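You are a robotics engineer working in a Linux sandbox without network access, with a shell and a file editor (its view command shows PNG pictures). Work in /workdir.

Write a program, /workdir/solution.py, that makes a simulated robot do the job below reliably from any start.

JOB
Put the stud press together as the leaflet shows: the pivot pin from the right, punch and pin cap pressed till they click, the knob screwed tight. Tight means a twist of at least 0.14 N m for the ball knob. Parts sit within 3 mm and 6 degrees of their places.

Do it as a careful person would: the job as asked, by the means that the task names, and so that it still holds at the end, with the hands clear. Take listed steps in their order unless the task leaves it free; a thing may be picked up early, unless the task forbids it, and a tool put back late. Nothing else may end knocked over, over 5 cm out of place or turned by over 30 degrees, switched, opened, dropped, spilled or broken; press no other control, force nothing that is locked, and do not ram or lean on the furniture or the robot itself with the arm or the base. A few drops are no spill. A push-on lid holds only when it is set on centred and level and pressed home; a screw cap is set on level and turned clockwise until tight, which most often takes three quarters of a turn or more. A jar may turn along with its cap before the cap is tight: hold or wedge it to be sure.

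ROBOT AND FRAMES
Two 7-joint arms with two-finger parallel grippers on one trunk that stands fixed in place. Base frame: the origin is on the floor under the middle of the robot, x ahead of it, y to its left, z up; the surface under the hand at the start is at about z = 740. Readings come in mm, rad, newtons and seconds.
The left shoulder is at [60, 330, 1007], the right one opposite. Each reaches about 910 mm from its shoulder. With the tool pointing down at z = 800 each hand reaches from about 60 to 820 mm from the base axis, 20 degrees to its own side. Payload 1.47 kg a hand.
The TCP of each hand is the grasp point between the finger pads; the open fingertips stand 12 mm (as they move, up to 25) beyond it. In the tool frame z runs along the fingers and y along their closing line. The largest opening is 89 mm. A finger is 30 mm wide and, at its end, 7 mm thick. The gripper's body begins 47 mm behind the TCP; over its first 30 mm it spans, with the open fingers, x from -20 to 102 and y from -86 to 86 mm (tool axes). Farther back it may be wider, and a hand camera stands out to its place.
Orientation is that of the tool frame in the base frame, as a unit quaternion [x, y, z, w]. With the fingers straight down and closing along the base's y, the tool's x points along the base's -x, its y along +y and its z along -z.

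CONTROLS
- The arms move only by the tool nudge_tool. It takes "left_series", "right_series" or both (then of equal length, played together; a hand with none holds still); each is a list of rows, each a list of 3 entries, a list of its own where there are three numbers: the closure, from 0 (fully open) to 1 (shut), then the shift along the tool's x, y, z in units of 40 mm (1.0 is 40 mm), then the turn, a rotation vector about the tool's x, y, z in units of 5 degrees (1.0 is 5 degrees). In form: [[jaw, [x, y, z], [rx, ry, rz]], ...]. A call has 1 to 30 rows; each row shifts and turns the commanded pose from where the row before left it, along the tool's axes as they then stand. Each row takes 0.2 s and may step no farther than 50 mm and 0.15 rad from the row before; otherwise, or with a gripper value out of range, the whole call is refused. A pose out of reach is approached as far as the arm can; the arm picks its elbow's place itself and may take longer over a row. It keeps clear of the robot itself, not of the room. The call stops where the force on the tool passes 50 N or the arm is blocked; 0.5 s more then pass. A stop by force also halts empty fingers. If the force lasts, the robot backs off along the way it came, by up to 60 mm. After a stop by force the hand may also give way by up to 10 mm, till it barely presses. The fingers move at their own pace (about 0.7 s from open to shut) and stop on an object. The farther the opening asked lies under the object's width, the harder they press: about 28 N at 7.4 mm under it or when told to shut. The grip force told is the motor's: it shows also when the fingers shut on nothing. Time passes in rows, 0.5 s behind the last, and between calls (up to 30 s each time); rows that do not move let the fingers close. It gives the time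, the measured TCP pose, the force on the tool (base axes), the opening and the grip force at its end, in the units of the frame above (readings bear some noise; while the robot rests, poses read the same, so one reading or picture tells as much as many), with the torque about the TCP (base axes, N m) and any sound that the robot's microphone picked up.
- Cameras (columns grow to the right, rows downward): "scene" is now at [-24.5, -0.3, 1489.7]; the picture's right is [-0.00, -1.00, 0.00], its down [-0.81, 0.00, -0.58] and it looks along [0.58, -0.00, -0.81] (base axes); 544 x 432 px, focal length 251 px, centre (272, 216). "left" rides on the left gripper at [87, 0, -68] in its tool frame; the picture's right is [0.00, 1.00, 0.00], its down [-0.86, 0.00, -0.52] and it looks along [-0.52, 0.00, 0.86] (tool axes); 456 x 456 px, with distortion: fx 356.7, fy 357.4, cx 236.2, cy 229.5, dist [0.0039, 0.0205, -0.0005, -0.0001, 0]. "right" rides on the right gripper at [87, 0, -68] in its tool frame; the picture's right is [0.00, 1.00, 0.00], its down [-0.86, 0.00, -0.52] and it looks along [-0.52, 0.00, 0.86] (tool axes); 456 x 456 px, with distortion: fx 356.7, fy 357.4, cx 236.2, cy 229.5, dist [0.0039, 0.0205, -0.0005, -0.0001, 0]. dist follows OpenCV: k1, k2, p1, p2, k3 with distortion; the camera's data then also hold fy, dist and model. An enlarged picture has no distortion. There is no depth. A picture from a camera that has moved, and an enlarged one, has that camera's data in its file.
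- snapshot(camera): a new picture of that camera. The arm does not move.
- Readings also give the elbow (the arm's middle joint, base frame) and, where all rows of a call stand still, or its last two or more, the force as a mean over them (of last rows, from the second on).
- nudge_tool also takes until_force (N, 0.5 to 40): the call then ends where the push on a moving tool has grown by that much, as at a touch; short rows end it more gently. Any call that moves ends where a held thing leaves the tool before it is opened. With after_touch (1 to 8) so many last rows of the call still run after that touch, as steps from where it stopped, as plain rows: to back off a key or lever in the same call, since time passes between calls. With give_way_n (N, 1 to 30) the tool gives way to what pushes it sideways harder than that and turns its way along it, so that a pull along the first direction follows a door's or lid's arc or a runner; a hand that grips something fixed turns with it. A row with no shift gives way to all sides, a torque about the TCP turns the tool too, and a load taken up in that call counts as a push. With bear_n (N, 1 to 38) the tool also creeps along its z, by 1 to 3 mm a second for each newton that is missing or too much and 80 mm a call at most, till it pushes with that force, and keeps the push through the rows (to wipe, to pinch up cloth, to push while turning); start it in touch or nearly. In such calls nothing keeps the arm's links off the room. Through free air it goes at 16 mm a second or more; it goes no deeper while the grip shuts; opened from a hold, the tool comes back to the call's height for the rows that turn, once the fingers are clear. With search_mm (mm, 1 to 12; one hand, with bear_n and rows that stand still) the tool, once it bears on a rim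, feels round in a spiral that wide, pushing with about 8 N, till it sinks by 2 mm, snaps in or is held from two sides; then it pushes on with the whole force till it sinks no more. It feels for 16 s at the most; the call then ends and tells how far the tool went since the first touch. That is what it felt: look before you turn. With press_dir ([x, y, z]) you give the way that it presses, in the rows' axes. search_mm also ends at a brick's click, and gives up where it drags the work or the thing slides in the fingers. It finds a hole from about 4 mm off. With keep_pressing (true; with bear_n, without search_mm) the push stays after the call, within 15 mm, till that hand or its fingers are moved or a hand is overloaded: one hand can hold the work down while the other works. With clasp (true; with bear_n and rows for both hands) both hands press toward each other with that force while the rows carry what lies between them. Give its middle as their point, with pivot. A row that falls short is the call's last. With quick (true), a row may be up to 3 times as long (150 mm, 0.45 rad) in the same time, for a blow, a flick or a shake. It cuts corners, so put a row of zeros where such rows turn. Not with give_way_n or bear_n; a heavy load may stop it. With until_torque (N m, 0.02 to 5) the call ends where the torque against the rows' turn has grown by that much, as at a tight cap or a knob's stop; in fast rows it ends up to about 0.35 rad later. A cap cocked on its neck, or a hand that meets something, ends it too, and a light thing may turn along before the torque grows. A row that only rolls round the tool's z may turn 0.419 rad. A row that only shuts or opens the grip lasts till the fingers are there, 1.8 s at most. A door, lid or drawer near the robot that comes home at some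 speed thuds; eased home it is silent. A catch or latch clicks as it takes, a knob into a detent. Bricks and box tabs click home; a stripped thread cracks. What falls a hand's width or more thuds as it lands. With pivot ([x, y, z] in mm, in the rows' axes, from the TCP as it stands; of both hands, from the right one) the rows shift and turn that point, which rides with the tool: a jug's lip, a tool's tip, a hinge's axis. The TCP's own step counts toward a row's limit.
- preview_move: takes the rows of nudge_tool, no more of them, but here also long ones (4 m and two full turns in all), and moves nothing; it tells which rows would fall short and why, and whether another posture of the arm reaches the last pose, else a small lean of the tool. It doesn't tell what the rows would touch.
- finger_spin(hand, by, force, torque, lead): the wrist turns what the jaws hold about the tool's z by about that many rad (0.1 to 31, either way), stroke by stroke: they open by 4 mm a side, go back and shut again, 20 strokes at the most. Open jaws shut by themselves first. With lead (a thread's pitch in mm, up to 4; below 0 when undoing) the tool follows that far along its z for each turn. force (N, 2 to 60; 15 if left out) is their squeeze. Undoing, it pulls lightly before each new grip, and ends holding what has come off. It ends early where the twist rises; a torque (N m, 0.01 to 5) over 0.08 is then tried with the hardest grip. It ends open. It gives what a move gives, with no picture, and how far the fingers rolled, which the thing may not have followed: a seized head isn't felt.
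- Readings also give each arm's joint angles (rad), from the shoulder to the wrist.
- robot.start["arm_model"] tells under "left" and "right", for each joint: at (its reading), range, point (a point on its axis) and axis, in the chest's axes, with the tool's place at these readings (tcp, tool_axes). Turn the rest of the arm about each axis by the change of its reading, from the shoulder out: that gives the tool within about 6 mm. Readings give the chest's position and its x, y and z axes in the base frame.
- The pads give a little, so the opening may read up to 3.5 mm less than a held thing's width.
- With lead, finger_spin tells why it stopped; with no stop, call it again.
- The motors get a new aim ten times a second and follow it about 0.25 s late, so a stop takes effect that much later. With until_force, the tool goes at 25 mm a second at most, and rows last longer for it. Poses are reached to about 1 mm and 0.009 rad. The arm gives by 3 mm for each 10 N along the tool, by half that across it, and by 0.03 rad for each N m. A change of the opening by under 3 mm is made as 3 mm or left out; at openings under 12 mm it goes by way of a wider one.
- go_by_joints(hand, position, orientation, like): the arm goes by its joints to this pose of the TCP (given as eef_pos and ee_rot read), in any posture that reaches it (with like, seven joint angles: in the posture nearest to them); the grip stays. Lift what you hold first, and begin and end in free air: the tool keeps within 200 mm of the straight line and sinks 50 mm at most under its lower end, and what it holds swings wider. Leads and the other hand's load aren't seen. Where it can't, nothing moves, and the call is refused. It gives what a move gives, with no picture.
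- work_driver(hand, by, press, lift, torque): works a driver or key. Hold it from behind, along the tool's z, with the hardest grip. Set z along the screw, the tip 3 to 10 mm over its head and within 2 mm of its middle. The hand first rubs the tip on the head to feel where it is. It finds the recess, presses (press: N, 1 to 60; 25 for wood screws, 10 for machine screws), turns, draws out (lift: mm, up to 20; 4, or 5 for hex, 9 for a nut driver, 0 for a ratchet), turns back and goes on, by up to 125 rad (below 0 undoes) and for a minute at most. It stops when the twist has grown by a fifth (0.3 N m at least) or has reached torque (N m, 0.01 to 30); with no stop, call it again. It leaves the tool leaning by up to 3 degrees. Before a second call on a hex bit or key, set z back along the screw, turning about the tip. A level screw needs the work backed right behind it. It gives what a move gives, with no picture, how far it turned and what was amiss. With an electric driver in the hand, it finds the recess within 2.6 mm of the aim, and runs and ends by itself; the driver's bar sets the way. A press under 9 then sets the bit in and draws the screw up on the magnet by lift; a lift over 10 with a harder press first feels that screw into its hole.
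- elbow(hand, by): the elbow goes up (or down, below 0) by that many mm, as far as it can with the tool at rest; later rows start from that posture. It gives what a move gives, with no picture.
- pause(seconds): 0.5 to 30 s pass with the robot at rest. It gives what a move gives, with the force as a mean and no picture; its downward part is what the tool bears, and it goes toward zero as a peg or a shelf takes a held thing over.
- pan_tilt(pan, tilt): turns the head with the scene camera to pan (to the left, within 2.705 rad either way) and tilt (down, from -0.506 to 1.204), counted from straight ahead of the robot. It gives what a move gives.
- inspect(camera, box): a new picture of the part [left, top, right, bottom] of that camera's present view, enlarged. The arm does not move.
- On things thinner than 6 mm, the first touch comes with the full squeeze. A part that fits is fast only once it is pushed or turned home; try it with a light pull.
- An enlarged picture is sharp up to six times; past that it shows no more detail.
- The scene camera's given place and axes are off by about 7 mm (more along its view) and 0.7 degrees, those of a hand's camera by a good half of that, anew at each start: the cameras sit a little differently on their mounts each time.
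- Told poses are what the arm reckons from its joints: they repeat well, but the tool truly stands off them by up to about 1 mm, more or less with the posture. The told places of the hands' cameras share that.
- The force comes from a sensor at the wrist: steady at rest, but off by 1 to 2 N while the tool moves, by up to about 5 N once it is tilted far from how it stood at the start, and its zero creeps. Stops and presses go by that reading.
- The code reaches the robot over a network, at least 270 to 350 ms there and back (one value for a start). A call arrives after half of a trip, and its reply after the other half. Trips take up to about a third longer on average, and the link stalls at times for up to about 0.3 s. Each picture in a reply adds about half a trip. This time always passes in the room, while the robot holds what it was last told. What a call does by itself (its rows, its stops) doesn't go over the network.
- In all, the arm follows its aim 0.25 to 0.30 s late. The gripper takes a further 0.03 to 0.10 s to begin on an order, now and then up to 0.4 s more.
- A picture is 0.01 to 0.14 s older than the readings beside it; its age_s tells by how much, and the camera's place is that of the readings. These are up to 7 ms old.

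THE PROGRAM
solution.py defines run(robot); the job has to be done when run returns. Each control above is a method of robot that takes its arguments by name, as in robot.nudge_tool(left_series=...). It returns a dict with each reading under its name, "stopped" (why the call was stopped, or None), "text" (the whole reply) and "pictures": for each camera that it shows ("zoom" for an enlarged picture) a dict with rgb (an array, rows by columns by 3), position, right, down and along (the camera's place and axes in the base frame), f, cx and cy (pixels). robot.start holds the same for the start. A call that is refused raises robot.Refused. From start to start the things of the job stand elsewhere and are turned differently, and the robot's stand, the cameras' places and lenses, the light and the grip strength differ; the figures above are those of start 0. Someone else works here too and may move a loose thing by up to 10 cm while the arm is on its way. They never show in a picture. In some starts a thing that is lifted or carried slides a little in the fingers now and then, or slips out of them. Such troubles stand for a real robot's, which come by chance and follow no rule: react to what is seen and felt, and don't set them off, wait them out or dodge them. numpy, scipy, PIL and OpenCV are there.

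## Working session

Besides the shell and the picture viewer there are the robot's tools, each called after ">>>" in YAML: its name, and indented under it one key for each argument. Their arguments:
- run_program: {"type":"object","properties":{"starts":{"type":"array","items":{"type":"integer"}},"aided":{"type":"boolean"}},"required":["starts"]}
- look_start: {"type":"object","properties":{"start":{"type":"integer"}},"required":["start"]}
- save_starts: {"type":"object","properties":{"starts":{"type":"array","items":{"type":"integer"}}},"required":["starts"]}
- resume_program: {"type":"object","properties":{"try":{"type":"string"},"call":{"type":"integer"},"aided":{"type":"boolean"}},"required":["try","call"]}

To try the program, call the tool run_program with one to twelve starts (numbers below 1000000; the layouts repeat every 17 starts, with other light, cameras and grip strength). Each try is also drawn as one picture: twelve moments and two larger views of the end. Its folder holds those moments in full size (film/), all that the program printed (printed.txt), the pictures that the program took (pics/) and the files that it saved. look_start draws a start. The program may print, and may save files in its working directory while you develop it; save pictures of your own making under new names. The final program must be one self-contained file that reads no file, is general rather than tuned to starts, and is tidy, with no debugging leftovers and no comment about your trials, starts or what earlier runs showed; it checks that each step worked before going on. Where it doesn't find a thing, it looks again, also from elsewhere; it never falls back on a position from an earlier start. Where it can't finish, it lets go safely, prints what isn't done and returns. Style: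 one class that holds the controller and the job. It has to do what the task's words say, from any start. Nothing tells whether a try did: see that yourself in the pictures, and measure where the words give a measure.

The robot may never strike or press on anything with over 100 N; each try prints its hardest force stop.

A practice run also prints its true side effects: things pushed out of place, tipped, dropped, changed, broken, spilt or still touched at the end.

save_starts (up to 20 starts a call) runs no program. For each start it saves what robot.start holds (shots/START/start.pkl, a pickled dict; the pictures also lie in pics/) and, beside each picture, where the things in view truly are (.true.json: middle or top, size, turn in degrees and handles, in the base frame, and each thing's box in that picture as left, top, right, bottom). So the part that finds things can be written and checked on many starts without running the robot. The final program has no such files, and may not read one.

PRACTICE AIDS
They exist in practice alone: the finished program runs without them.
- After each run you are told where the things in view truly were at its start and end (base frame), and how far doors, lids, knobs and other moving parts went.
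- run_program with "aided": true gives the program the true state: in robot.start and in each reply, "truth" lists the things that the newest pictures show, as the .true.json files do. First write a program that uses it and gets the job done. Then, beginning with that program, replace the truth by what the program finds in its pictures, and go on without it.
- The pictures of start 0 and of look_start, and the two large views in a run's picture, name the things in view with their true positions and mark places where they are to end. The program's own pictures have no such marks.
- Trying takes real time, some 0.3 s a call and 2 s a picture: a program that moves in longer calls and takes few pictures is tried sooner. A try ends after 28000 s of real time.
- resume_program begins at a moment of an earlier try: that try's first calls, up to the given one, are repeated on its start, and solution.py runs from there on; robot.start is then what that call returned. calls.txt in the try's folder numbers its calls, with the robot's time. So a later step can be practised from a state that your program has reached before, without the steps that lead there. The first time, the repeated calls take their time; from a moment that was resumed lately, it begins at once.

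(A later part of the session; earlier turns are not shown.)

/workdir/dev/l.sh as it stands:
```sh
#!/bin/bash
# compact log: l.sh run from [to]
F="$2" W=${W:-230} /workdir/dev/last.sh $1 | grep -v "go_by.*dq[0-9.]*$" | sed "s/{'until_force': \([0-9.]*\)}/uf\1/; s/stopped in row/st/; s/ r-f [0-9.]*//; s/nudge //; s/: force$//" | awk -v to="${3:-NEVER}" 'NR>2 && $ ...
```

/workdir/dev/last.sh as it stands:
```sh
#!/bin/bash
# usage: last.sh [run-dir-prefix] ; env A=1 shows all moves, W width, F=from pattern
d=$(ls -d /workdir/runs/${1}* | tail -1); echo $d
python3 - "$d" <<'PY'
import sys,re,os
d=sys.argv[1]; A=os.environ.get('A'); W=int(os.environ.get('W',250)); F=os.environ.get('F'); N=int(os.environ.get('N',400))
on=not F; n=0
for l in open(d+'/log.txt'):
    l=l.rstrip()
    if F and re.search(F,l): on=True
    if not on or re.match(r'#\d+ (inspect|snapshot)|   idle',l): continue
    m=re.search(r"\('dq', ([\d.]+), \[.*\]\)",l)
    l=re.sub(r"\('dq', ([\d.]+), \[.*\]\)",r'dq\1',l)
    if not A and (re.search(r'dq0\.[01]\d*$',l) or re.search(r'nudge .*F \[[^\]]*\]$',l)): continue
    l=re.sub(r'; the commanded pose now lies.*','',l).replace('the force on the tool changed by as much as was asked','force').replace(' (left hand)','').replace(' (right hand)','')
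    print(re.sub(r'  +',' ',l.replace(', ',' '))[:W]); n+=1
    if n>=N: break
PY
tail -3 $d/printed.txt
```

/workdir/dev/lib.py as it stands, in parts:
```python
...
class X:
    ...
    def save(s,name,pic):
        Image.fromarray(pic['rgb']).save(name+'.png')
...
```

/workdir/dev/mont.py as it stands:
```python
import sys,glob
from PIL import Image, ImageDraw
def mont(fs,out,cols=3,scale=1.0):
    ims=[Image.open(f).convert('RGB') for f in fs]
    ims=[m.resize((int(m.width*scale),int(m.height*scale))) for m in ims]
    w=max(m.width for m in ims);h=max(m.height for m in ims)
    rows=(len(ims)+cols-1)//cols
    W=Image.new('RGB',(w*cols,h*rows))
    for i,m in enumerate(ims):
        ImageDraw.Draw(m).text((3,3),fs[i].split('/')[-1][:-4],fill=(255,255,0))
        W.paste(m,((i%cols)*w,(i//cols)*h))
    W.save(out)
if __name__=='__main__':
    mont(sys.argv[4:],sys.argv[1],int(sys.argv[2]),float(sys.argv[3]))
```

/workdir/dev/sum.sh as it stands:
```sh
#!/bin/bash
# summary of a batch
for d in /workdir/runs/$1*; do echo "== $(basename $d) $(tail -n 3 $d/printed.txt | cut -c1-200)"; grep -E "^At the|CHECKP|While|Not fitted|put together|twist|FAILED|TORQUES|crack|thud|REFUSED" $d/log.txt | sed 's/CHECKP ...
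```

>>> run_program:
  starts: [62,66,67,45,49]
  aided: true

```text
start 62: the program ran to its end; ended at 1061 s after 469 calls; force stops 0; side effects: none; picture: runs/043_start62/film.png
truly, at the start (base frame, mm): cup die middle [450.0, -235.0, 791.0], turned -90.0 degrees; return spring middle [396.0, 107.0, 762.0], turned -112.0 degrees; press ram middle [675.0, 34.0, 752.0], turned 90.0 degrees; press lever middle [477.0, -155.0, 765.0], turned -90.0 degrees; pivot pin middle [560.0, -235.0, 777.0], turned 90.0 degrees; stud punch middle [505.0, -235.0, 792.0], turned -90.0 degrees; pin cap middle [448.0, 197.0, 756.0], turned -180.0 degrees; ball knob middle [342.0, 114.0, 768.0], turned -85.0 degrees; press frame middle [480.0, -40.0, 857.0], turned -90.0 degrees; yellow t-shirt middle [410.0, -427.0, 766.0], its own corners (two of the hem, then the upper outer ends) [[466.0, -382.0, 760.0], [464.0, -414.0, 745.0], [407.0, -399.0, 745.0], [464.0, -531.0, 745.0]], the middle of its top edge [376.0, -443.0, 748.0], 23% lying open; press board middle [475.0, -40.0, 765.0], turned -90.0 degrees; shirt tray middle [520.0, -435.0, 760.0], turned -90.0 degrees; red t-shirt middle [636.0, -427.0, 767.0], its own corners (two of the hem, then the upper outer ends) [[725.0, -408.0, 746.0], [654.0, -349.0, 759.0], [580.0, -340.0, 755.0], [671.0, -529.0, 745.0]], the middle of its top edge [528.0, -395.0, 758.0], 24% lying open; folded teal t-shirt middle [485.0, 336.0, 770.0], turned -89.0 degrees
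truly, at the end (base frame, mm): cup die middle [470.0, -42.0, 801.0], turned -56.0 degrees; return spring middle [470.0, -41.0, 920.0], turned -131.0 degrees; press ram middle [470.0, -42.0, 895.0], turned -146.0 degrees; press lever middle [424.0, -42.0, 958.0], turned -90.0 degrees; pivot pin middle [508.0, -43.0, 954.0], turned 0.0 degrees; stud punch middle [470.0, -42.0, 845.0], turned -39.0 degrees; pin cap middle [508.0, -19.0, 954.0], turned -180.0 degrees; ball knob middle [342.0, -42.0, 980.0], turned -83.0 degrees; yellow t-shirt middle [410.0, -427.0, 766.0], its own corners (two of the hem, then the upper outer ends) [[466.0, -382.0, 760.0], [464.0, -414.0, 745.0], [407.0, -399.0, 745.0], [464.0, -531.0, 745.0]], the middle of its top edge [376.0, -443.0, 748.0], 23% lying open; folded teal t-shirt middle [485.0, 336.0, 770.0], turned -89.0 degrees; folded teal t-shirt middle [491.0, 342.0, 750.0], turned -91.0 degrees; shirt tray middle [520.0, -435.0, 760.0], turned -90.0 degrees

start 66: the program ran to its end; ended at 1118 s after 506 calls; force stops 0; side effects: none; picture: runs/043_start66/film.png
truly, at the start (base frame, mm): cup die middle [450.0, -185.0, 791.0], turned -90.0 degrees; return spring middle [605.0, 141.0, 762.0], turned 144.0 degrees; press ram middle [478.0, 155.0, 797.0], turned 112.0 degrees; press lever middle [364.0, -100.0, 765.0], turned -96.0 degrees; pivot pin middle [560.0, -185.0, 777.0], turned 90.0 degrees; stud punch middle [505.0, -185.0, 792.0], turned -90.0 degrees; pin cap middle [368.0, 197.0, 756.0], turned 10.0 degrees; ball knob middle [388.0, 144.0, 768.0], turned -160.0 degrees; press frame middle [480.0, 10.0, 857.0], turned -90.0 degrees; folded teal t-shirt middle [485.0, 386.0,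 770.0], turned -89.0 degrees; press board middle [475.0, 10.0, 765.0], turned -90.0 degrees; yellow t-shirt middle [410.0, -377.0, 766.0], its own corners (two of the hem, then the upper outer ends) [[466.0, -332.0, 760.0], [464.0, -364.0, 745.0], [407.0, -349.0, 745.0], [464.0, -481.0, 745.0]], the middle of its top edge [376.0, -393.0, 748.0], 23% lying open; folded teal t-shirt middle [491.0, 392.0, 750.0], turned -91.0 degrees; shirt tray middle [520.0, -385.0, 760.0], turned -90.0 degrees; red t-shirt middle [636.0, -377.0, 767.0], its own corners (two of the hem, then the upper outer ends) [[725.0, -358.0, 746.0], [654.0, -299.0, 759.0], [580.0, -290.0, 755.0], [671.0, -479.0, 745.0]], the middle of its top edge [528.0, -345.0, 758.0], 24% lying open
truly, at the end (base frame, mm): return spring middle [470.0, 10.0, 920.0], turned 106.0 degrees; press ram middle [470.0, 9.0, 895.0], turned 47.0 degrees; press lever middle [424.0, 10.0, 958.0], turned -90.0 degrees; pin cap middle [508.0, 32.0, 954.0], turned -180.0 degrees; ball knob middle [342.0, 10.0, 980.0], turned 174.0 degrees; yellow t-shirt middle [410.0, -377.0, 766.0], its own corners (two of the hem, then the upper outer ends) [[466.0, -332.0, 760.0], [464.0, -364.0, 745.0], [407.0, -349.0, 745.0], [464.0, -481.0, 745.0]], the middle of its top edge [376.0, -393.0, 748.0], 23% lying open; folded teal t-shirt middle [485.0, 386.0, 770.0], turned -89.0 degrees; folded teal t-shirt middle [491.0, 392.0, 750.0], turned -91.0 degrees; shirt tray middle [520.0, -385.0, 760.0], turned -90.0 degrees; address label middle [583.0, -635.0, 815.0], turned -90.0 degrees

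start 67: the program ran to its end; ended at 997 s after 437 calls; force stops 0; side effects: none; picture: runs/043_start67/film.png
truly, at the start (base frame, mm): cup die middle [400.0, -185.0, 791.0], turned -90.0 degrees; return spring middle [333.0, 228.0, 762.0], turned -100.0 degrees; press ram middle [484.0, 196.0, 797.0], turned 159.0 degrees; press lever middle [427.0, -105.0, 765.0], turned -90.0 degrees; pivot pin middle [510.0, -185.0, 777.0], turned 90.0 degrees; stud punch middle [455.0, -185.0, 792.0], turned -90.0 degrees; pin cap middle [396.0, 224.0, 756.0], turned -143.0 degrees; ball knob middle [406.0, 158.0, 768.0], turned -155.0 degrees; press frame middle [430.0, 10.0, 857.0], turned -90.0 degrees; folded teal t-shirt middle [435.0, 386.0, 770.0], turned -89.0 degrees; yellow t-shirt middle [360.0, -377.0, 766.0], its own corners (two of the hem, then the upper outer ends) [[416.0, -332.0, 760.0], [414.0, -364.0, 745.0], [357.0, -349.0, 745.0], [414.0, -481.0, 745.0]], the middle of its top edge [326.0, -393.0, 748.0], 23% lying open; folded teal t-shirt middle [441.0, 392.0, 750.0], turned -91.0 degrees; press board middle [425.0, 10.0, 765.0], turned -90.0 degrees; stud press leaflet middle [697.0, 270.0, 873.0], turned -88.0 degrees; shirt tray middle [470.0, -385.0, 760.0], turned -90.0 degrees; red t-shirt middle [586.0, -377.0, 767.0], its own corners (two of the hem, then the upper outer ends) [[675.0, -358.0, 746.0], [604.0, -299.0, 759.0], [530.0, -290.0, 755.0], [621.0, -479.0, 745.0]], the middle of its top edge [478.0, -345.0, 758.0], 24% lying open
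truly, at the end (base frame, mm): return spring middle [420.0, 9.0, 920.0], turned 22.0 degrees; press ram middle [420.0, 9.0, 895.0], turned 44.0 degrees; press lever middle [375.0, 9.0, 958.0], turned -90.0 degrees; pin cap middle [458.0, 32.0, 954.0], turned 0.0 degrees; ball knob middle [293.0, 9.0, 980.0], turned -129.0 degrees; yellow t-shirt middle [360.0, -377.0, 766.0], its own corners (two of the hem, then the upper outer ends) [[416.0, -332.0, 760.0], [414.0, -364.0, 745.0], [357.0, -349.0, 745.0], [414.0, -481.0, 745.0]], the middle of its top edge [326.0, -393.0, 748.0], 23% lying open; folded teal t-shirt middle [435.0, 386.0, 770.0], turned -89.0 degrees; folded teal t-shirt middle [441.0, 392.0, 750.0], turned -91.0 degrees; shirt tray middle [470.0, -385.0, 760.0], turned -90.0 degrees; address label middle [533.0, -635.0, 815.0], turned -90.0 degrees; red t-shirt middle [586.0, -377.0, 767.0], its own corners (two of the hem, then the upper outer ends) [[675.0, -358.0, 746.0], [604.0, -299.0, 759.0], [530.0, -290.0, 755.0], [621.0, -479.0, 745.0]], the middle of its top edge [478.0, -345.0, 758.0], 24% lying open
truly, parts that move: brown mailer left inner wall turns from 90 (shut) to 0 (open) degrees: 0 at the start, 0 to 0 on the way, 0 at the end

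start 45: the program ran to its end; ended at 1018 s after 452 calls; force stops 0; side effects: none; picture: runs/043_start45/film.png
truly, at the start (base frame, mm): cup die middle [450.0, -235.0, 791.0], turned -90.0 degrees; return spring middle [396.0, 107.0, 762.0], turned -112.0 degrees; press ram middle [675.0, 33.0, 752.0], turned 90.0 degrees; press lever middle [476.0, -155.0, 765.0], turned -90.0 degrees; pivot pin middle [560.0, -235.0, 777.0], turned 90.0 degrees; stud punch middle [505.0, -235.0, 792.0], turned -90.0 degrees; pin cap middle [448.0, 197.0, 756.0], turned -180.0 degrees; ball knob middle [342.0, 114.0, 768.0], turned -85.0 degrees; press frame middle [480.0, -40.0, 857.0], turned -90.0 degrees; press board middle [475.0, -40.0, 765.0], turned -90.0 degrees; folded teal t-shirt middle [485.0, 336.0, 770.0], turned -89.0 degrees; folded teal t-shirt middle [491.0, 341.0, 750.0], turned -91.0 degrees; yellow t-shirt middle [410.0, -427.0, 766.0], its own corners (two of the hem, then the upper outer ends) [[466.0, -382.0, 760.0], [463.0, -414.0, 745.0], [407.0, -399.0, 745.0], [464.0, -531.0, 745.0]], the middle of its top edge [376.0, -443.0, 748.0], 23% lying open; stud press leaflet middle [830.0, 215.0, 873.0], turned -76.0 degrees
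truly, at the end (base frame, mm): return spring middle [471.0, -40.0, 920.0], turned -121.0 degrees; press ram middle [471.0, -41.0, 895.0], turned -147.0 degrees; press lever middle [425.0, -40.0, 958.0], turned -91.0 degrees; pin cap middle [509.0, -18.0, 954.0], turned 180.0 degrees; ball knob middle [343.0, -39.0, 980.0], turned -83.0 degrees; yellow t-shirt middle [410.0, -427.0, 766.0], its own corners (two of the hem, then the upper outer ends) [[466.0, -382.0, 760.0], [463.0, -414.0, 745.0], [407.0, -399.0, 745.0], [464.0, -531.0, 745.0]], the middle of its top edge [376.0, -443.0, 748.0], 23% lying open; folded teal t-shirt middle [485.0, 336.0, 770.0], turned -89.0 degrees; folded teal t-shirt middle [491.0, 341.0, 750.0], turned -91.0 degrees; shirt tray middle [520.0, -435.0, 760.0], turned -90.0 degrees

start 49: the program ran to its end; ended at 1893 s after 1061 calls; force stops 0; side effects: none; picture: runs/043_start49/film.png
truly, at the start (base frame, mm): cup die middle [450.0, -185.0, 791.0], turned -90.0 degrees; return spring middle [605.0, 141.0, 762.0], turned 144.0 degrees; press ram middle [478.0, 155.0, 797.0], turned 112.0 degrees; press lever middle [364.0, -100.0, 765.0], turned -96.0 degrees; pivot pin middle [560.0, -185.0, 777.0], turned 90.0 degrees; stud punch middle [505.0, -185.0, 792.0], turned -90.0 degrees; pin cap middle [368.0, 197.0, 756.0], turned 10.0 degrees; ball knob middle [388.0, 144.0, 768.0], turned -160.0 degrees; press frame middle [480.0, 10.0, 857.0], turned -90.0 degrees; press board middle [475.0, 10.0, 765.0], turned -90.0 degrees; yellow t-shirt middle [410.0, -377.0, 766.0], its own corners (two of the hem, then the upper outer ends) [[466.0, -332.0, 760.0], [463.0, -364.0, 745.0], [407.0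, -349.0, 745.0], [464.0, -481.0, 745.0]], the middle of its top edge [376.0, -393.0, 748.0], 23% lying open; folded teal t-shirt middle [485.0, 386.0, 770.0], turned -89.0 degrees; folded teal t-shirt middle [491.0, 391.0, 750.0], turned -91.0 degrees; shirt tray middle [520.0, -385.0, 760.0], turned -90.0 degrees
truly, at the end (base frame, mm): return spring middle [468.0, 9.0, 920.0], turned 109.0 degrees; press ram middle [468.0, 9.0, 895.0], turned -82.0 degrees; press lever middle [423.0, 9.0, 958.0], turned -90.0 degrees; pivot pin middle [507.0, 8.0, 954.0], turned -179.0 degrees; pin cap middle [506.0, 32.0, 954.0], turned -179.0 degrees; ball knob middle [341.0, 8.0, 980.0], turned 173.0 degrees; yellow t-shirt middle [410.0, -377.0, 766.0], its own corners (two of the hem, then the upper outer ends) [[466.0, -332.0, 760.0], [463.0, -364.0, 745.0], [407.0, -349.0, 745.0], [464.0, -481.0, 745.0]], the middle of its top edge [376.0, -393.0, 748.0], 23% lying open; folded teal t-shirt middle [485.0, 386.0, 770.0], turned -89.0 degrees; folded teal t-shirt middle [491.0, 391.0, 750.0], turned -91.0 degrees; shirt tray middle [520.0, -385.0, 760.0], turned -90.0 degrees; address label middle [583.0, -635.0, 815.0], turned -90.0 degrees
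```

```bash
cd /workdir; dev/sum.sh 043
```

```text
== 043_start45 
die@91;spring@126;ram@186;punch@257;lever@349;cap@399;#440 spin: the twist at the wrist rose to the torque asked for;twist 0.12 33.5;twist 0.16 33.5;twist 0.25 33.5;knob@451;The stud press is put together.; MB  653
== 043_start49 
die@89;spring@126;At the ram: the ram slipped out.;ram@225;punch@300;At the lever: the pin doesn't go in.;lever@957;cap@1008;#1050 spin: the twist at the wrist rose to the torque asked for;twist 0.13 33.6;twist 0.24 33.6;knob@1060;The stud press is put together.; MB  738
== 043_start62 
die@91;spring@125;ram@176;punch@248;lever@353;cap@404;#445 spin: the twist at the wrist rose to the torque asked for;twist 0.11 33.1;twist 0.15 33.1;twist 0.11 33.1;twist 0.16 33.1;twist 0.16 33.1;twist 0.18 33.1;twist 0.16999999999999998 33.1;twist 0.19999999999999998 32.7;twist 0.18 32.7;twist 0.19999999999999998 32.7;twist 0.19999999999999998 32.7;twist 0.19 32.7;twist 0.19 32.7;twist 0.16999999999999998 32.7;twist 0.22999999999999998 32.7;knob@468;The stud press is put together.; MB  654
== 043_start66 
die@101;At the spring: the spring is no longer where it was.;spring@182;#197REF;ram@231;punch@302;lever@403;cap@453;#493 spin: the twist at the wrist rose to the torque asked for;twist 0.13 33.5;twist 0.15000000000000002 33.5;twist 0.24000000000000002 33.5;knob@504;The stud press is put together.; MB  688
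== 043_start67 
die@82;#103REF;#104REF;#104REF;#104REF;#104REF;spring@126;#141REF;ram@182;punch@249;At the lever: no free way for the right arm.;lever@327;cap@380;#420 spin: the twist at the wrist rose to the torque asked for;twist 0.13 33.2;twist 0.24 33.2;knob@430;The stud press is put together.; MB  656
```

```bash
cd /workdir && dev/l.sh 043_start49 "CHECKPOINT punch" "CHECKPOINT lever" > /tmp/l49.txt; wc -l /tmp/l49.txt; grep -n -E "M[0-9]+ |At the" /tmp/l49.txt | cut -c1-220; sed -n 20,75p /tmp/l49.txt | cut -c1-150
```

```text
214 /tmp/l49.txt
3: M34 frame s at [-0.1 -2.0 0.0] ax [0.0 0.0 1.0] d [-0.1 -1.6 -0.0] 0.0 ev [0.38] sh [0.93] ('true' [10.0 -2.0 108.0] 0)
4: M35 lever l at [-23.9 -119.3 9.7] ax [-0.003 0.001 -1.0] d [-0.9 -0.6 -0.0] 0.2 ev [0.5] sh [0.83] ('true' [-106.0 -110.0 16.0] 0)
6: M36 lever srl at [37.9 -2.3 255.7] ax [0.004 -0.026 -1.0] d [-0.0 -0.7 0.2] 1.4 ev [0.04 0.26 0.26] sh [0.5 0.95 0.87] ('true' [-45.0 -3.0 261.0] 0)
7: M37 lever srl at [38.1 -0.6 235.6] ax [0.005 0.004 -1.0] d [0.3 0.6 0.2] 0.3 ev [0.1 0.21 0.26] sh [0.85 0.83 0.89] ('true' [-45.0 -2.0 241.0] 2)
8: M38 lever srl at [4.7 -1.9 208.4] ax [0.002 0.006 -1.0] d [0.1 0.1 0.2] 0.5 ev [0.07 0.1 0.22] sh [0.89 0.48 0.64] ('true' [-79.0 -3.0 210.0] 3)
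10: M39 lever srl at [38.1 -1.7 207.2] ax [-0.004 0.01 -1.0] d [-0.2 -0.0 -0.8] 0.4 ev [0.13 0.04 0.16] sh [0.93 0.46 0.69] ('true' [-46.0 -3.0 210.0] 3)
11: M40 pin r at [89.4 -194.1 41.2] ax [-0.002 0.003 -1.0] d [-0.6 0.9 0.0] 0.2 ev [0.45] sh [0.9] ('true' [90.0 -195.0 28.0] 180)
13: M41 pin srl at [39.2 -64.3 205.8] ax [-0.012 1.0 0.017] d [0.3 1.5 0.8] 0.8 ev [-0.01 0.51 0.01] sh [0.0 0.83 0.61] ('true' [38.0 -53.0 204.0] 90)
14: M42 pin srl at [38.9 -62.1 205.1] ax [-0.01 1.0 0.001] d [0.0 -0.2 0.0] 0.2 ev [-0.0 0.51 -0.0] sh [0.0 0.82 0.44] ('true' [38.0 -51.0 203.0] 91)
60: M43 lever srl at [36.1 -1.1 206.5] ax [0.001 0.005 -1.0] d [0.0 -0.4 -0.2] 0.5 ev [0.15 0.0 0.13] sh [0.92 0.36 0.67] ('true' [-48.0 -2.0 209.0] 3)
61: M44 pin srl at [39.2 -65.7 205.7] ax [0.022 0.999 0.032] d [0.7 0.4 0.9] 2.8 ev [-0.01 0.5 -0.0] sh [0.0 0.8 0.38] ('true' [38.0 -54.0 204.0] 89)
62: M45 pin srl at [38.8 -61.7 205.0] ax [-0.013 1.0 -0.003] d [0.2 -0.2 -0.6] 0.3 ev [-0.01 0.46 0.0] sh [0.0 0.87 0.57] ('true' [37.0 -50.0 203.0] 91)
88: M46 lever srl at [35.3 -1.0 205.9] ax [0.019 0.003 -1.0] d [0.1 -0.2 -1.9] 1.0 ev [0.12 0.04 0.15] sh [0.74 0.57 0.79] ('true' [-49.0 -2.0 209.0] 3)
89: M47 pin srl at [38.8 -66.5 205.7] ax [0.012 1.0 0.027] d [0.6 -0.6 0.5] 2.2 ev [-0.01 0.49 -0.0] sh [0.0 0.86 0.37] ('true' [37.0 -55.0 204.0] 89)
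90: M48 pin srl at [38.9 -61.5 205.2] ax [-0.014 1.0 -0.0] d [0.1 0.5 0.5] 0.1 ev [-0.01 0.5 0.03] sh [0.05 0.87 0.61] ('true' [37.0 -50.0 203.0] 91)
116:At the lever: the pin doesn't go in.
121: M49 frame s at [-0.8 -0.9 0.0] ax [0.0 0.0 1.0] d [-0.7 1.2 -0.0] 0.0 ev [0.37] sh [0.93] ('true' [9.0 -1.0 108.0] 0)
122: M50 lever srl at [36.7 -0.6 258.3] ax [0.075 -0.015 -0.997] d [-0.6 0.5 -2.8] 4.4 ev [0.06 0.1 0.23] sh [0.54 0.36 0.58] ('true' [-47.0 -1.0 255.0] 7)
123: M51 lever srl at [37.3 -0.6 235.4] ax [0.034 0.001 -0.999] d [-0.3 0.4 -3.1] 2.0 ev [0.08 0.15 0.24] sh [0.94 0.81 0.78] ('true' [-46.0 -2.0 238.0] 3)
124: M52 lever srl at [4.6 -1.0 209.2] ax [0.006 0.006 -1.0] d [0.3 -0.3 0.3] 0.7 ev [0.07 0.2 0.31] sh [0.11 0.91 0.76] ('true' [-79.0 -2.0 214.0] 1)
126: M53 lever srl at [37.0 -1.3 208.1] ax [0.002 0.01 -1.0] d [-0.6 -0.3 -0.1] 0.6 ev [0.12 0.07 0.29] sh [0.37 0.69 0.84] ('true' [-46.0 -2.0 214.0] 0)
127: M54 pin r at [88.6 -193.6 40.7] ax [-0.002 0.005 -1.0] d [-2.0 2.4 0.1] 0.3 ev [0.43] sh [0.91] ('true' [89.0 -195.0 28.0] 180)
129: M55 pin srl at [37.8 -63.4 205.5] ax [-0.011 1.0 0.011] d [0.2 1.2 0.5] 0.6 ev [-0.02 0.51 -0.0] sh [0.0 0.83 0.39] ('true' [37.0 -52.0 204.0] 90)
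130: M56 pin srl at [38.4 -60.3 205.1] ax [-0.018 1.0 0.001] d [0.1 -0.1 -0.2] 0.5 ev [-0.02 0.51 0.04] sh [0.35 0.83 0.55] ('true' [37.0 -49.0 203.0] 91)
165: M57 lever srl at [37.0 -0.1 204.7] ax [0.003 0.0 -1.0] d [0.6 0.1 -0.0] 0.1 ev [0.12 0.09 0.26] sh [0.62 0.67 0.84] ('true' [-46.0 -1.0 210.0] 0)
166: M58 pin srl at [38.5 -64.5 205.1] ax [0.044 0.998 0.053] d [0.9 -0.3 0.9] 4.6 ev [-0.01 0.48 -0.0] sh [0.05 0.86 0.45] ('true' [38.0 -53.0 204.0] 88)
167: M59 pin srl at [38.1 -61.0 204.3] ax [-0.011 1.0 -0.003] d [0.1 0.2 0.0] 0.4 ev [-0.02 0.45 0.05] sh [0.1 0.84 0.48] ('true' [37.0 -49.0 203.0] 91)
200: M60 lever srl at [36.6 -0.3 204.5] ax [0.005 0.002 -1.0] d [0.2 -0.1 -0.1] 0.2 ev [0.1 0.09 0.26] sh [0.49 0.46 0.82] ('true' [-47.0 -1.0 210.0] 0)
201: M61 pin srl at [39.5 -65.0 205.5] ax [0.022 0.999 0.035] d [0.6 0.3 0.1] 2.9 ev [-0.01 0.45 -0.0] sh [0.15 0.85 0.51] ('true' [38.0 -54.0 204.0] 89)
202: M62 pin srl at [37.7 -60.6 204.9] ax [-0.016 1.0 -0.002] d [0.1 -0.7 0.1] 0.0 ev [-0.02 0.41 0.05] sh [0.25 0.84 0.45] ('true' [36.0 -49.0 204.0] 91)
213: M63 pin srl at [36.0 -16.6 204.9] ax [0.007 1.0 0.001] d [-1.1 -1.7 0.0] 1.3 ev [0.0 0.33 0.17] sh [0.29 0.93 0.36] ('true' [36.0 -3.0 205.0] 90)
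214: M64 lever srl at [37.1 0.0 205.2] ax [0.018 0.005 -1.0] d [0.1 0.5 -1.2] 1.0 ev [0.22 0.19 0.44] sh [0.85 0.94 0.84] ('true' [-48.0 -1.0 209.0] 1)
#377 t706 r [38.8 -72.7 204.3] w 19.7 F [-1.9 2.2 4.6] uf2.5 st 4
#380 t710 r [38.8 -72.7 204.9] w 19.7 F [-2.2 2.1 4.5] uf2.5 st 5
#383 t714 r [38.0 -72.8 204.2] w 19.7 F [-2.0 2.2 4.9] uf2.5 st 4
#386 t718 r [37.7 -72.8 203.9] w 19.7 F [-1.9 2.3 4.6] uf2.5 st 3
#389 t722 r [38.1 -71.7 205.4] w 19.7 F [-1.5 2.5 4.3] uf2.5 st 4
#392 t726 r [38.7 -72.7 204.5] w 19.7 F [-2.2 2.1 4.6] uf2.5 st 4
#395 t730 r [38.6 -71.9 206.0] w 19.7 F [-2.0 2.3 4.4] uf2.5 st 4
#398 t733 r [38.6 -72.6 204.8] w 19.7 F [-2.2 2.3 4.5] uf2.5 st 3
#401 t737 r [39.2 -72.5 204.5] w 19.7 F [-2.0 2.4 4.5] uf2.5 st 4
#404 t741 r [38.5 -72.5 204.1] w 19.7 F [-1.8 2.5 4.5] uf2.5 st 4
#407 t745 r [38.8 -72.5 204.1] w 19.7 F [-2.0 2.1 5.7] uf2.5 st 4
#410 t749 r [38.5 -72.5 204.2] w 19.7 F [-2.0 2.4 4.7] uf2.5 st 4
#413 t753 r [37.6 -72.7 204.6] w 19.7 F [-1.1 2.1 4.9] uf2.5 st 4
#416 t757 r [37.9 -71.7 204.8] w 19.7 F [-2.0 2.5 5.2] uf2.5 st 4
#419 t761 r [38.5 -71.4 206.0] w 19.7 F [-2.2 2.5 4.6] uf2.5 st 5
#422 t765 r [38.2 -70.9 205.5] w 19.7 F [-1.6 2.5 5.1] uf2.5 st 5
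#425 t768 r [38.6 -72.6 204.2] w 19.7 F [-2.1 2.6 4.6] uf2.5 st 3
#428 t772 r [38.3 -71.0 205.4] w 19.7 F [-1.9 2.5 5.0] uf2.5 st 4
#431 t776 r [38.9 -72.5 204.4] w 19.7 F [-1.8 2.5 4.5] uf2.5 st 3
#434 t780 r [38.6 -71.2 205.1] w 19.7 F [-2.2 2.4 4.7] uf2.5 st 4
#437 t783 r [38.3 -72.5 204.0] w 19.7 F [-1.8 2.6 5.0] uf2.5 st 3
#440 t787 r [38.9 -71.9 205.0] w 19.7 F [-1.9 2.5 4.7] uf2.5 st 3
#443 t791 r [37.9 -72.6 204.1] w 19.7 F [-2.2 2.6 4.8] uf2.5 st 3
#446 t794 r [38.1 -72.7 203.9] w 19.7 F [-2.0 2.5 4.8] uf2.5 st 3
#449 t798 r [38.3 -71.1 205.1] w 19.7 F [-1.7 2.6 4.5] uf2.5 st 4
#452 t802 r [38.1 -71.0 205.2] w 19.7 F [-1.6 2.6 4.6] uf2.5 st 4
#455 t806 r [38.8 -72.4 205.2] w 19.7 F [-2.2 2.6 4.5] uf2.5 st 3
#458 t810 r [38.7 -72.3 205.0] w 19.7 F [-2.2 2.7 4.4] uf2.5 st 3
#461 t813 r [39.2 -72.4 204.5] w 19.7 F [-2.1 2.8 4.3] uf2.5 st 3
#464 t817 r [38.5 -72.3 204.2] w 19.7 F [-2.1 2.4 4.4] uf2.5 st 3
#467 t821 r [38.9 -72.2 204.0] w 19.7 F [-2.0 2.5 4.4] uf2.5 st 3
#470 t824 r [38.3 -72.6 204.4] w 19.7 F [-1.9 2.6 4.2] uf2.5 st 3
#473 t828 r [37.5 -71.4 205.1] w 19.7 F [-1.0 2.5 4.5] uf2.5 st 4
#476 t832 r [37.8 -71.4 204.9] w 19.7 F [-1.9 2.5 4.7] uf2.5 st 3
#479 t836 r [38.9 -72.6 205.9] w 19.7 F [-2.0 2.5 4.5] uf2.5 st 3
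#482 t840 r [38.1 -71.7 204.8] w 19.7 F [-2.0 2.9 4.8] uf2.5 st 3
#485 t843 r [39.7 -72.5 204.8] w 19.7 F [-2.5 2.9 4.5] uf2.5 st 3
#488 t847 r [39.0 -72.2 204.4] w 19.7 F [-2.0 2.6 4.3] uf2.5 st 3
#491 t850 r [39.5 -72.1 203.6] w 19.7 F [-2.1 2.6 5.2] uf2.5 st 3
#494 t854 r [37.7 -72.4 204.4] w 19.7 F [-2.0 2.5 4.4] uf2.5 st 4
 M43 lever srl at [36.1 -1.1 206.5] ax [0.001 0.005 -1.0] d [0.0 -0.4 -0.2] 0.5 ev [0.15 0.0 0.13] sh [0.92 0.36 0.67] ('true' [-48.0 -2.0 209.0] 3)
 M44 pin srl at [39.2 -65.7 205.7] ax [0.022 0.999 0.032] d [0.7 0.4 0.9] 2.8 ev [-0.01 0.5 -0.0] sh [0.0 0.8 0.38] ('true' [38.0 -54.0 204.0] 89)
 M45 pin srl at [38.8 -61.7 205.0] ax [-0.013 1.0 -0.003] d [0.2 -0.2 -0.6] 0.3 ev [-0.01 0.46 0.0] sh [0.0 0.87 0.57] ('true' [37.0 -50.0 203.0] 91)
#512 t879 r [39.4 -72.1 205.5] w 19.7 F [-1.6 2.3 4.5] uf2.5 st 14
#515 t883 r [38.8 -72.2 205.3] w 19.7 F [-1.4 2.5 4.8] uf2.5 st 4
#518 t886 r [39.1 -72.1 205.7] w 19.7 F [-1.3 2.8 4.5] uf2.5 st 4
#521 t890 r [39.2 -72.2 206.2] w 19.7 F [-2.4 2.6 4.2] uf2.5 st 4
#524 t894 r [39.2 -72.1 205.7] w 19.7 F [-1.9 2.7 4.1] uf2.5 st 4
#527 t898 r [39.4 -72.0 204.7] w 19.7 F [-2.4 2.8 5.0] uf2.5 st 4
#530 t902 r [39.1 -72.4 205.6] w 19.7 F [-2.4 2.8 4.4] uf2.5 st 4
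#533 t906 r [39.1 -72.0 205.4] w 19.7 F [-1.6 2.7 4.5] uf2.5 st 4
#536 t910 r [38.8 -71.8 205.2] w 19.7 F [-1.5 2.8 4.7] uf2.5 st 4
#539 t914 r [38.5 -72.0 206.0] w 19.7 F [-1.5 2.6 4.6] uf2.5 st 4
#542 t918 r [38.4 -71.8 205.6] w 19.7 F [-1.9 2.8 4.2] uf2.5 st 3
#545 t921 r [39.9 -72.2 205.8] w 19.7 F [-2.3 2.7 4.5] uf2.5 st 3
#548 t925 r [38.8 -71.8 205.3] w 19.7 F [-2.4 2.9 4.2] uf2.5 st 4
```

```bash
cd /workdir/runs/043_start49 && python3 ../../dev/mont.py /tmp/m.png 1 1 M36_lever.jpg M37_lever.jpg M38_lever.jpg M39_lever.jpg
```

```text
(no output)
```

View /tmp/m.png

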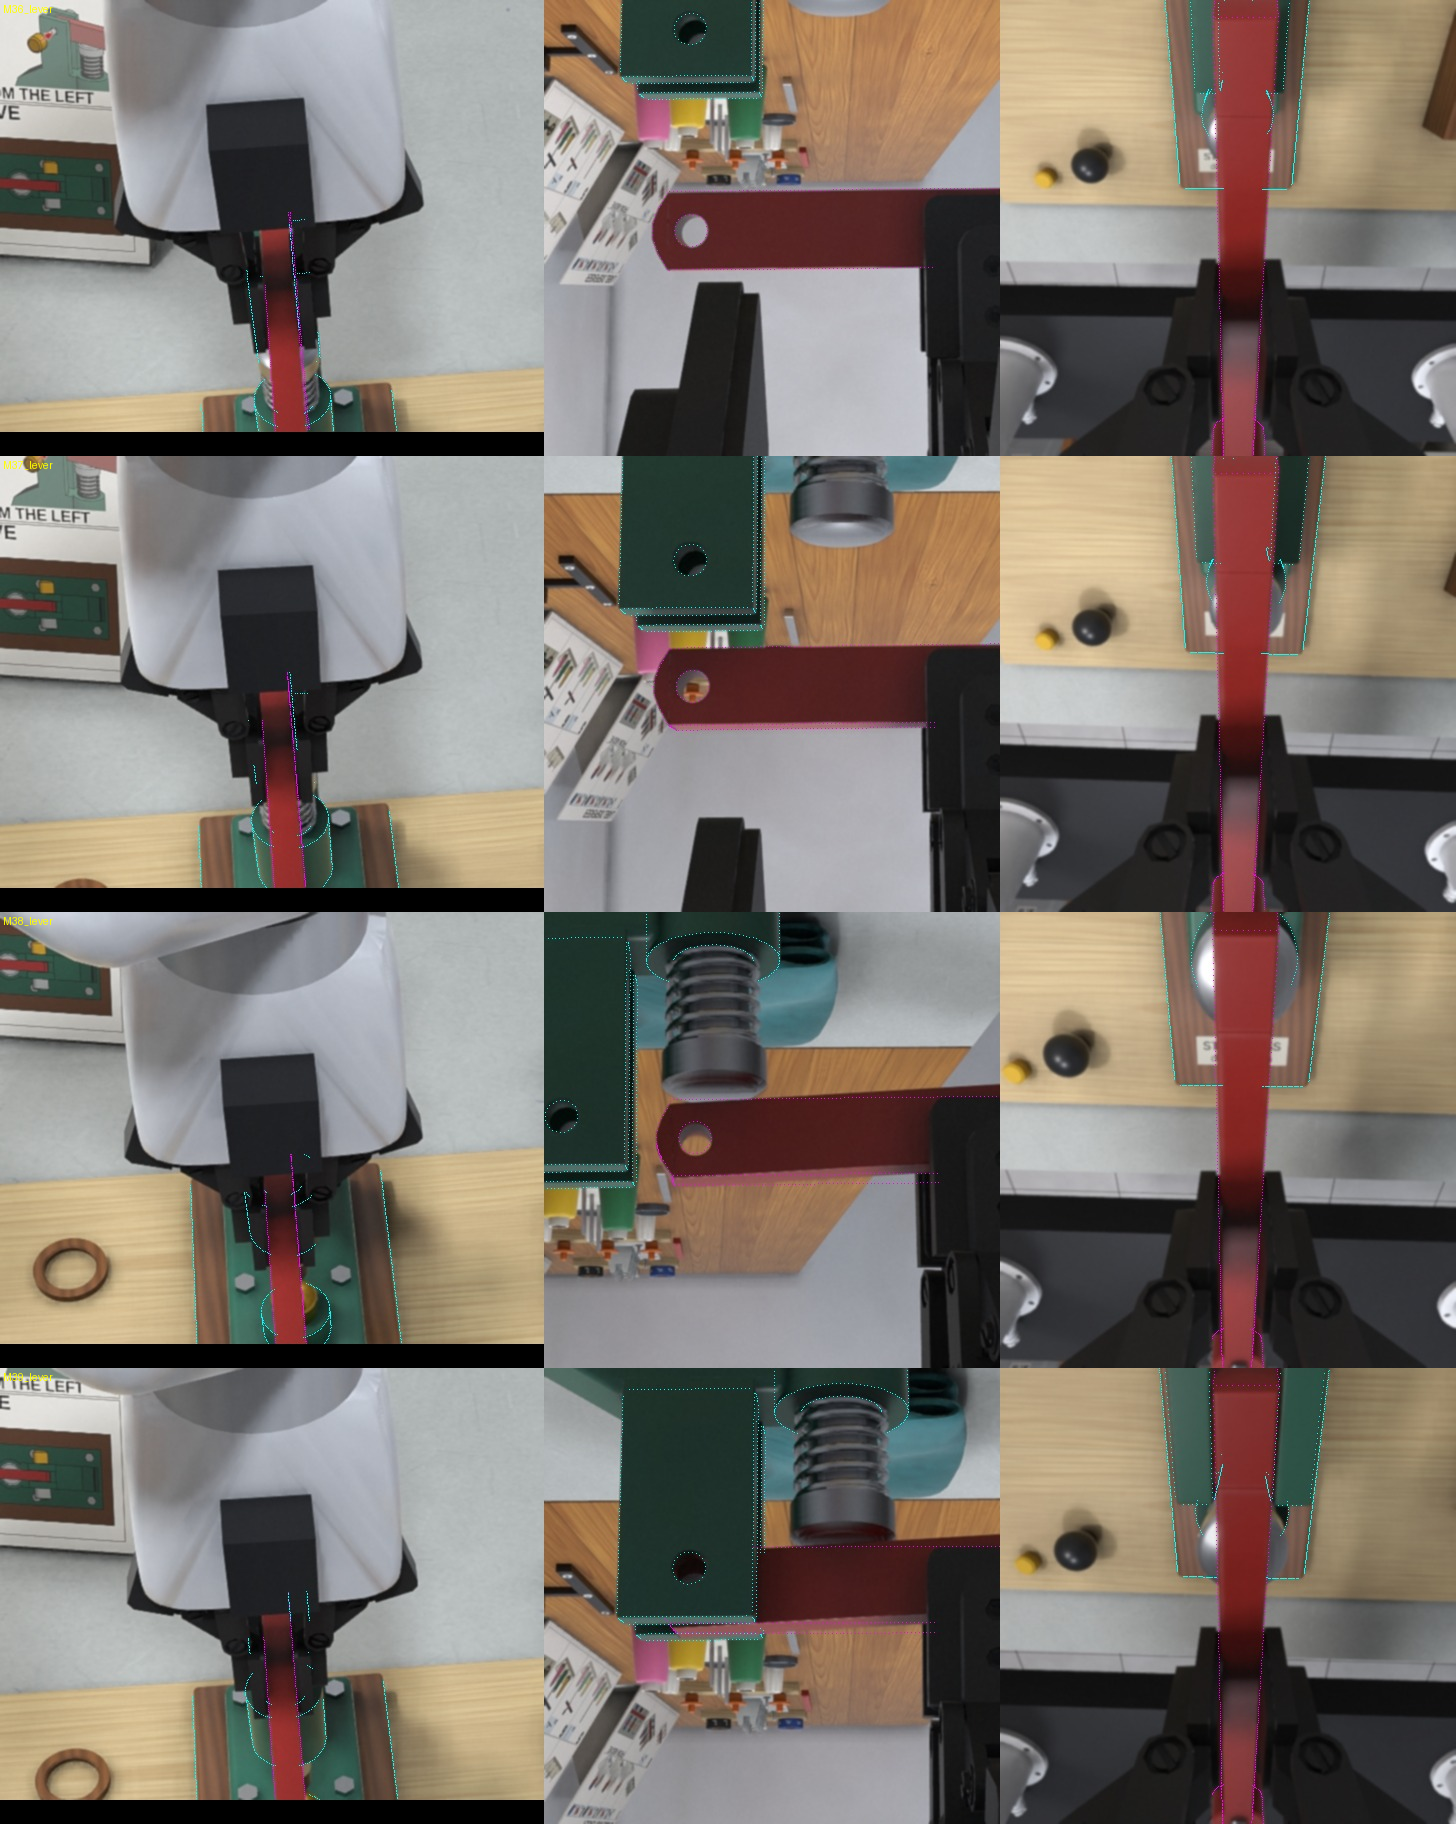

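```bash
cd /workdir/runs/043_start49 && python3 - <<'EOF'
from PIL import Image
ims=[Image.open(f'M{k}_lever.jpg').crop((544,0,1000,456)).resize((684,684),Image.BICUBIC) for k in (52,53,57,60)]
M=Image.new('RGB',(1368,1368))
for i,m in enumerate(ims): M.paste(m,(684*(i%2),684*(i//2)))
M.save('/tmp/m.png')
EOF
sed -n '126,214p' /tmp/l49.txt | cut -c1-62 | awk '{printf "%s | ", $0; if (NR%2==0) print ""}' | sed 's/ w 19.[0-9] F//g; s/#[0-9]* t[0-9]* //g'; cat /tmp/t5.py; cat /workdir/dev/replay.py
```

```text
 M53 lever srl at [37.0 -1.3 208.1] ax [0.002 0.01 -1.0] d [-0 |  M54 pin r at [88.6 -193.6 40.7] ax [-0.002 0.005 -1.0] d [-2. | 
r [89.0 -193.8 66.8] w 31.6 F [0.3 -0.3 0.8] uf7 |  M55 pin srl at [37.8 -63.4 205.5] ax [-0.011 1.0 0.011] d [0. | 
 M56 pin srl at [38.4 -60.3 205.1] ax [-0.018 1.0 0.001] d [0. | r [38.0 -70.3 204.9] w 20.0 F [-1.2 2.8 4.8] uf2.5  | 
r [38.0 -70.0 204.8] w 20.0 F [-1.3 2.8 4.9] uf2.5  | r [37.4 -70.2 205.2] w 20.0 F [-1.9 3.3 4.5] uf2.5  | 
r [37.9 -70.2 204.8] w 20.0 F [-1.9 3.1 4.7] uf2.5  | r [38.2 -61.4 205.6] w 20.0 F [-1.0 4.0 4.5] uf2.5  | 
r [37.4 -61.1 204.9] w 20.0 F [-1.3 2.6 5.2] uf2.5  | r [37.6 -60.4 204.7] w 20.0 F [-2.0 3.6 5.0] uf2.5  | 
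r [37.5 -60.9 204.7] w 20.0 F [-2.4 3.0 4.9] uf2.5  | r [37.3 -60.5 205.1] w 20.0 F [-2.5 2.9 4.8] uf2.5  | 
r [37.8 -48.2 205.2] w 20.0 F [-2.0 3.0 4.8] uf2.5  | r [37.6 -48.1 205.1] w 20.0 F [-1.2 3.1 5.0] uf2.5  | 
r [37.5 -49.1 204.9] w 20.0 F [-0.8 4.3 5.8] uf2.5  | r [37.9 -49.1 205.0] w 20.0 F [-0.5 4.5 5.9] uf2.5  | 
r [37.1 -50.7 205.0] w 20.0 F [0.6 3.9 6.0] uf2.5 s | r [37.5 -50.1 204.9] w 20.0 F [-0.9 4.3 5.9] uf2.5  | 
r [37.5 -49.5 205.0] w 20.0 F [-0.8 4.1 5.8] uf2.5  | r [37.3 -49.3 204.6] w 20.0 F [-0.8 4.2 6.0] uf2.5  | 
r [37.3 -49.9 204.8] w 20.0 F [-1.7 4.3 5.9] uf2.5  | r [37.3 -48.7 204.9] w 20.0 F [-1.0 3.7 5.2] uf2.5  | 
r [36.9 -50.5 204.8] w 20.0 F [-1.9 3.7 6.8] uf2.5  | r [37.4 -48.5 205.1] [-2.8 3.2 5.2] uf2.5  | 
r [37.3 -48.7 205.1] [-1.2 2.8 5.0] uf2.5  | r [38.1 -49.1 204.8] [-2.4 3.8 6.3] uf2.5  | 
r [37.1 -49.9 205.0] [-1.2 3.3 5.6] uf2.5  | r [37.3 -48.5 204.8] [-1.6 3.4 6.5] uf2.5  | 
r [37.4 -48.5 205.1] [-2.5 3.0 5.5] uf2.5  | r [37.2 -49.2 205.0] [-0.8 3.5 5.0] uf2.5  | 
r [37.7 -50.1 204.8] [-2.9 3.4 7.9] uf2.5  | r [37.1 -48.6 205.0] [-2.4 3.2 5.2] uf2.5  | 
r [37.2 -48.5 204.7] [-2.1 3.2 6.0] uf2.5  | r [37.4 -48.9 204.9] [-3.0 3.1 6.3] uf2.5  | 
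r [37.2 -48.3 205.2] [-2.4 3.2 5.1] uf2.5  | r [37.8 -49.7 204.7] [-3.1 3.0 7.4] uf2.5  | 
r [37.5 -48.8 204.9] [-2.8 3.0 6.3] uf2.5  |  M57 lever srl at [37.0 -0.1 204.7] ax [0.003 0.0 -1.0] d [0.6 | 
 M58 pin srl at [38.5 -64.5 205.1] ax [0.044 0.998 0.053] d [0 |  M59 pin srl at [38.1 -61.0 204.3] ax [-0.011 1.0 -0.003] d [0 | 
r [38.8 -70.3 205.7] [-1.5 2.7 5.3] uf2.5  | r [38.7 -70.1 205.5] [-1.8 3.0 5.0] uf2.5  | 
r [39.2 -59.7 206.8] [-1.1 3.5 4.6] uf2.5  | r [38.6 -61.8 205.9] [-1.5 3.3 6.0] uf2.5  | 
r [39.0 -59.6 206.1] [-2.3 4.0 6.0] uf2.5  | r [38.8 -60.3 205.6] [-2.2 3.2 5.3] uf2.5  | 
r [38.5 -60.8 205.7] [-2.5 3.1 5.2] uf2.5  | r [38.8 -47.0 205.9] [-1.4 4.8 5.2] uf2.5  | 
r [38.8 -48.0 206.3] [-0.7 4.4 5.8] uf2.5  | r [38.6 -48.8 206.1] [-1.2 4.3 6.1] uf2.5  | 
r [39.0 -47.9 206.0] [-2.3 3.7 6.5] uf2.5  | r [38.4 -48.3 206.1] [0.3 5.2 7.7] uf2.5 s | 
r [38.8 -48.6 205.9] [-2.0 3.7 8.2] uf2.5  | r [38.5 -48.5 206.2] [-1.6 4.2 7.0] uf2.5  | 
r [38.7 -48.9 205.9] [-2.2 3.5 7.9] uf2.5  | r [39.0 -48.2 206.0] [-2.8 3.2 8.4] uf2.5  | 
r [38.4 -48.3 206.0] [-2.3 3.2 8.6] uf2.5  | r [38.5 -48.5 206.1] [-2.4 3.3 8.8] uf2.5  | 
r [38.6 -48.3 206.0] [-2.5 3.1 8.4] uf2.5  | r [38.4 -48.3 206.0] [-2.0 3.4 8.5] uf2.5  | 
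r [39.2 -48.0 206.3] [-2.8 3.0 8.6] uf2.5  | r [38.5 -48.0 206.0] [-1.8 3.2 8.6] uf2.5  | 
r [38.7 -48.0 206.0] [-1.5 3.4 6.8] uf2.5  | r [39.8 -47.4 207.3] [-2.6 3.6 4.3] uf2.5  | 
r [38.7 -46.9 206.7] [1.9 4.6 4.8] uf2.5 s | r [39.1 -47.2 206.4] [-1.6 2.8 7.8] uf2.5  | 
r [38.7 -47.6 206.3] [-0.8 4.4 6.2] uf2.5  | r [38.3 -48.9 206.1] [0.4 3.8 7.7] uf2.5 s | 
r [38.8 -47.8 206.2] [-1.7 3.3 8.2] uf2.5  | r [38.3 -48.1 205.9] [0.2 3.8 8.1] uf2.5 s | 
r [38.3 -47.9 205.9] [-1.3 3.9 6.8] uf2.5  | r [39.2 -48.4 206.7] [-2.5 3.6 4.6] uf2.5  | 
 M60 lever srl at [36.6 -0.3 204.5] ax [0.005 0.002 -1.0] d [0 |  M61 pin srl at [39.5 -65.0 205.5] ax [0.022 0.999 0.035] d [0 | 
 M62 pin srl at [37.7 -60.6 204.9] ax [-0.016 1.0 -0.002] d [0 | r [39.3 -70.9 207.0] [-1.8 2.7 5.1] uf2.5  | 
r [39.5 -70.9 206.8] [-2.0 3.0 5.4] uf2.5  | r [39.3 -70.7 206.7] [-1.9 2.7 5.3] uf2.5  | 
r [39.9 -60.7 208.0] [-1.3 2.9 5.2] uf2.5  | r [39.6 -60.7 207.8] [-1.3 3.1 5.6] uf2.5  | 
r [39.5 -59.6 207.5] [-1.1 4.1 5.8] uf2.5  | r [39.9 -60.8 207.3] [-1.4 3.0 5.0] uf2.5  | 
r [39.2 -60.2 207.4] [-1.5 3.2 5.2] uf2.5  | r [39.7 -41.7 207.5] [-1.5 3.3 5.2] uf2.5  | 
l [-36.2 -0.8 228.1] w 11.9 F [0.3 0.2 -1.1] uf3 st |  M63 pin srl at [36.0 -16.6 204.9] ax [0.007 1.0 0.001] d [-1. | 
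 M64 lever srl at [37.1 0.0 205.2] ax [0.018 0.005 -1.0] d [0. | exec(open('/workdir/dev/replay.py').read())
import sys
ORD=['die','spring','ram','punch','lever','cap','knob']
def test(run,only=None):
    L=open(f'/workdir/runs/{run}/log.txt').read().split('\n'); ck=None
    for l in L:
        if l.startswith('CHECKPOINT'): ck=l.split()[1]
        m=re.match(r'  M(\d+) (\w+) (srl|lr) at (\[.*?\]) ax (\[.*?\])',l)
        if not m or not ck or (only and int(m[1]) not in only): continue
        s=at_M(run,int(m[1]),ck); name=m[2]; p,ax=np.array(eval(m[4])),unit(eval(m[5]))
        at=realigned(GOALS[name],pointing(p,ax,[0.3,0.5,0.8]))
        mid=carry(at,MIDDLES[name]); hs=[h for h in s.hands if norm(s.tool(h)[:3,3]-mid)<70 and s.width(h)<35 and distance(carry(inv(s.tool(h))@at,skin(solids(SHAPES[name]),3)),solids(gripper(s.width(h))[0])).min()<1.5]
        if not hs: continue
        s.parts.pop(name,None); s.held={hs[0]:(name,inv(s.tool(hs[0]))@at)}
        if name=='pin': s.parts['lever']=s.goals['lever']
        log=[]; nar=s.narrow
        def narrow(*a,**k): r=nar(*a,**k); log.append(r); return r
        s.narrow=narrow; t=time.time(); ev=s.measure(name,list(s.plain),(3,1,3),(1.5,4,1.5)); (r0,e0),(r1,e1)=log[-2:]
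        f=s.place(name); d=norm(carry(f,MIDDLES[name])-mid)
        gain=e1.sum()-e0.sum()
        if only or gain>0.05 or d>1.5: print(run,m[1],name,'gain %.2f'%gain,e0,e1,'moved',carry(f,MIDDLES[name])-mid,'%.1f deg'%angle(ax,f[:3,2]),'%.1fs'%(time.time()-t),l[l.index("('true"):],flush=True)
        else: print(name[0],end='',flush=True)
if len(sys.argv)>1:
    for r in sys.argv[1:]: test(r); print()
else:
    test('042_start62',(39,40,41,42)); test('041_start58',(37,38)); test('040_start48',(29,30))
# offline: re-run measure() on saved pictures
exec(open('/workdir/dev/offl.py').read())
class Re(StudPress):
    def body(s,hand,posture=None,margin=0): return solids(sum(gripper(s.width(hand)),[]),s.tool(hand))
    def look(s,camera,*a,**k): return picture(camera,s.pics[camera],sum((moved(s.body(h),s.station[h]) for h in s.hands),[]))
    def note(s,name,views,at,rough,fine,ev,sh): s.last=(views,at,rough,fine,ev,sh)
    def load(s,run,ids,widths):
        s.pics={}
        for cam,i in ids.items():
            d=json.load(open(f'/workdir/runs/{run}/pics/{i:03d}_zoom.json')); d['rgb']=np.array(Image.open(f'/workdir/runs/{run}/pics/{i:03d}_zoom.png').convert('RGB')); s.pics[cam]=d
            if cam!='scene':
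                T=picture(cam,d).told@inv(CAMERA); s.read[cam+'_eef_pos']=T[:3,3]; s.read[cam+'_ee_rot']=Rotation.from_matrix(T[:3,:3]).as_quat(); s.read[cam+'_grip_width']=widths[cam]
def restate(run,name):
    d=pickle.load(open(f'/workdir/runs/{run}/s_{name}.pkl','rb')); s=Re(Fake(0))
    for k in('views','plain'): d.pop(k)
    s.__dict__.update(d); return s
import glob,re,json
def at_M(run,k,ck):
    """state with the pictures of measurement k"""
    s=restate(run,ck); n=0; last=[]; w={'left':89,'right':89}
    for l in open(f'/workdir/runs/{run}/log.txt'):
        m=re.match(r'#\d+ inspect (\w+)',l)
        if m: last.append((m[1],n)); n+=1
        m=re.match(r'#\d+ t\d+ \w+ ([lr]) .* w ([\d.]+) F',l)
        if m: w['left' if m[1]=='l' else 'right']=float(m[2])
        m=re.match(r'  M(\d+) (\w+) (\w*) at',l)
        if m and int(m[1])==k: break
    fs=sorted(glob.glob(f'/workdir/runs/{run}/pics/*_zoom.json'))
    s.load(run,{c:int(fs[i].split('/')[-1].split('_')[0]) for c,i in last[-len(m[3]):]},w); s.plain=dict.fromkeys(s.pics); s.line=l.strip()
    return s
```

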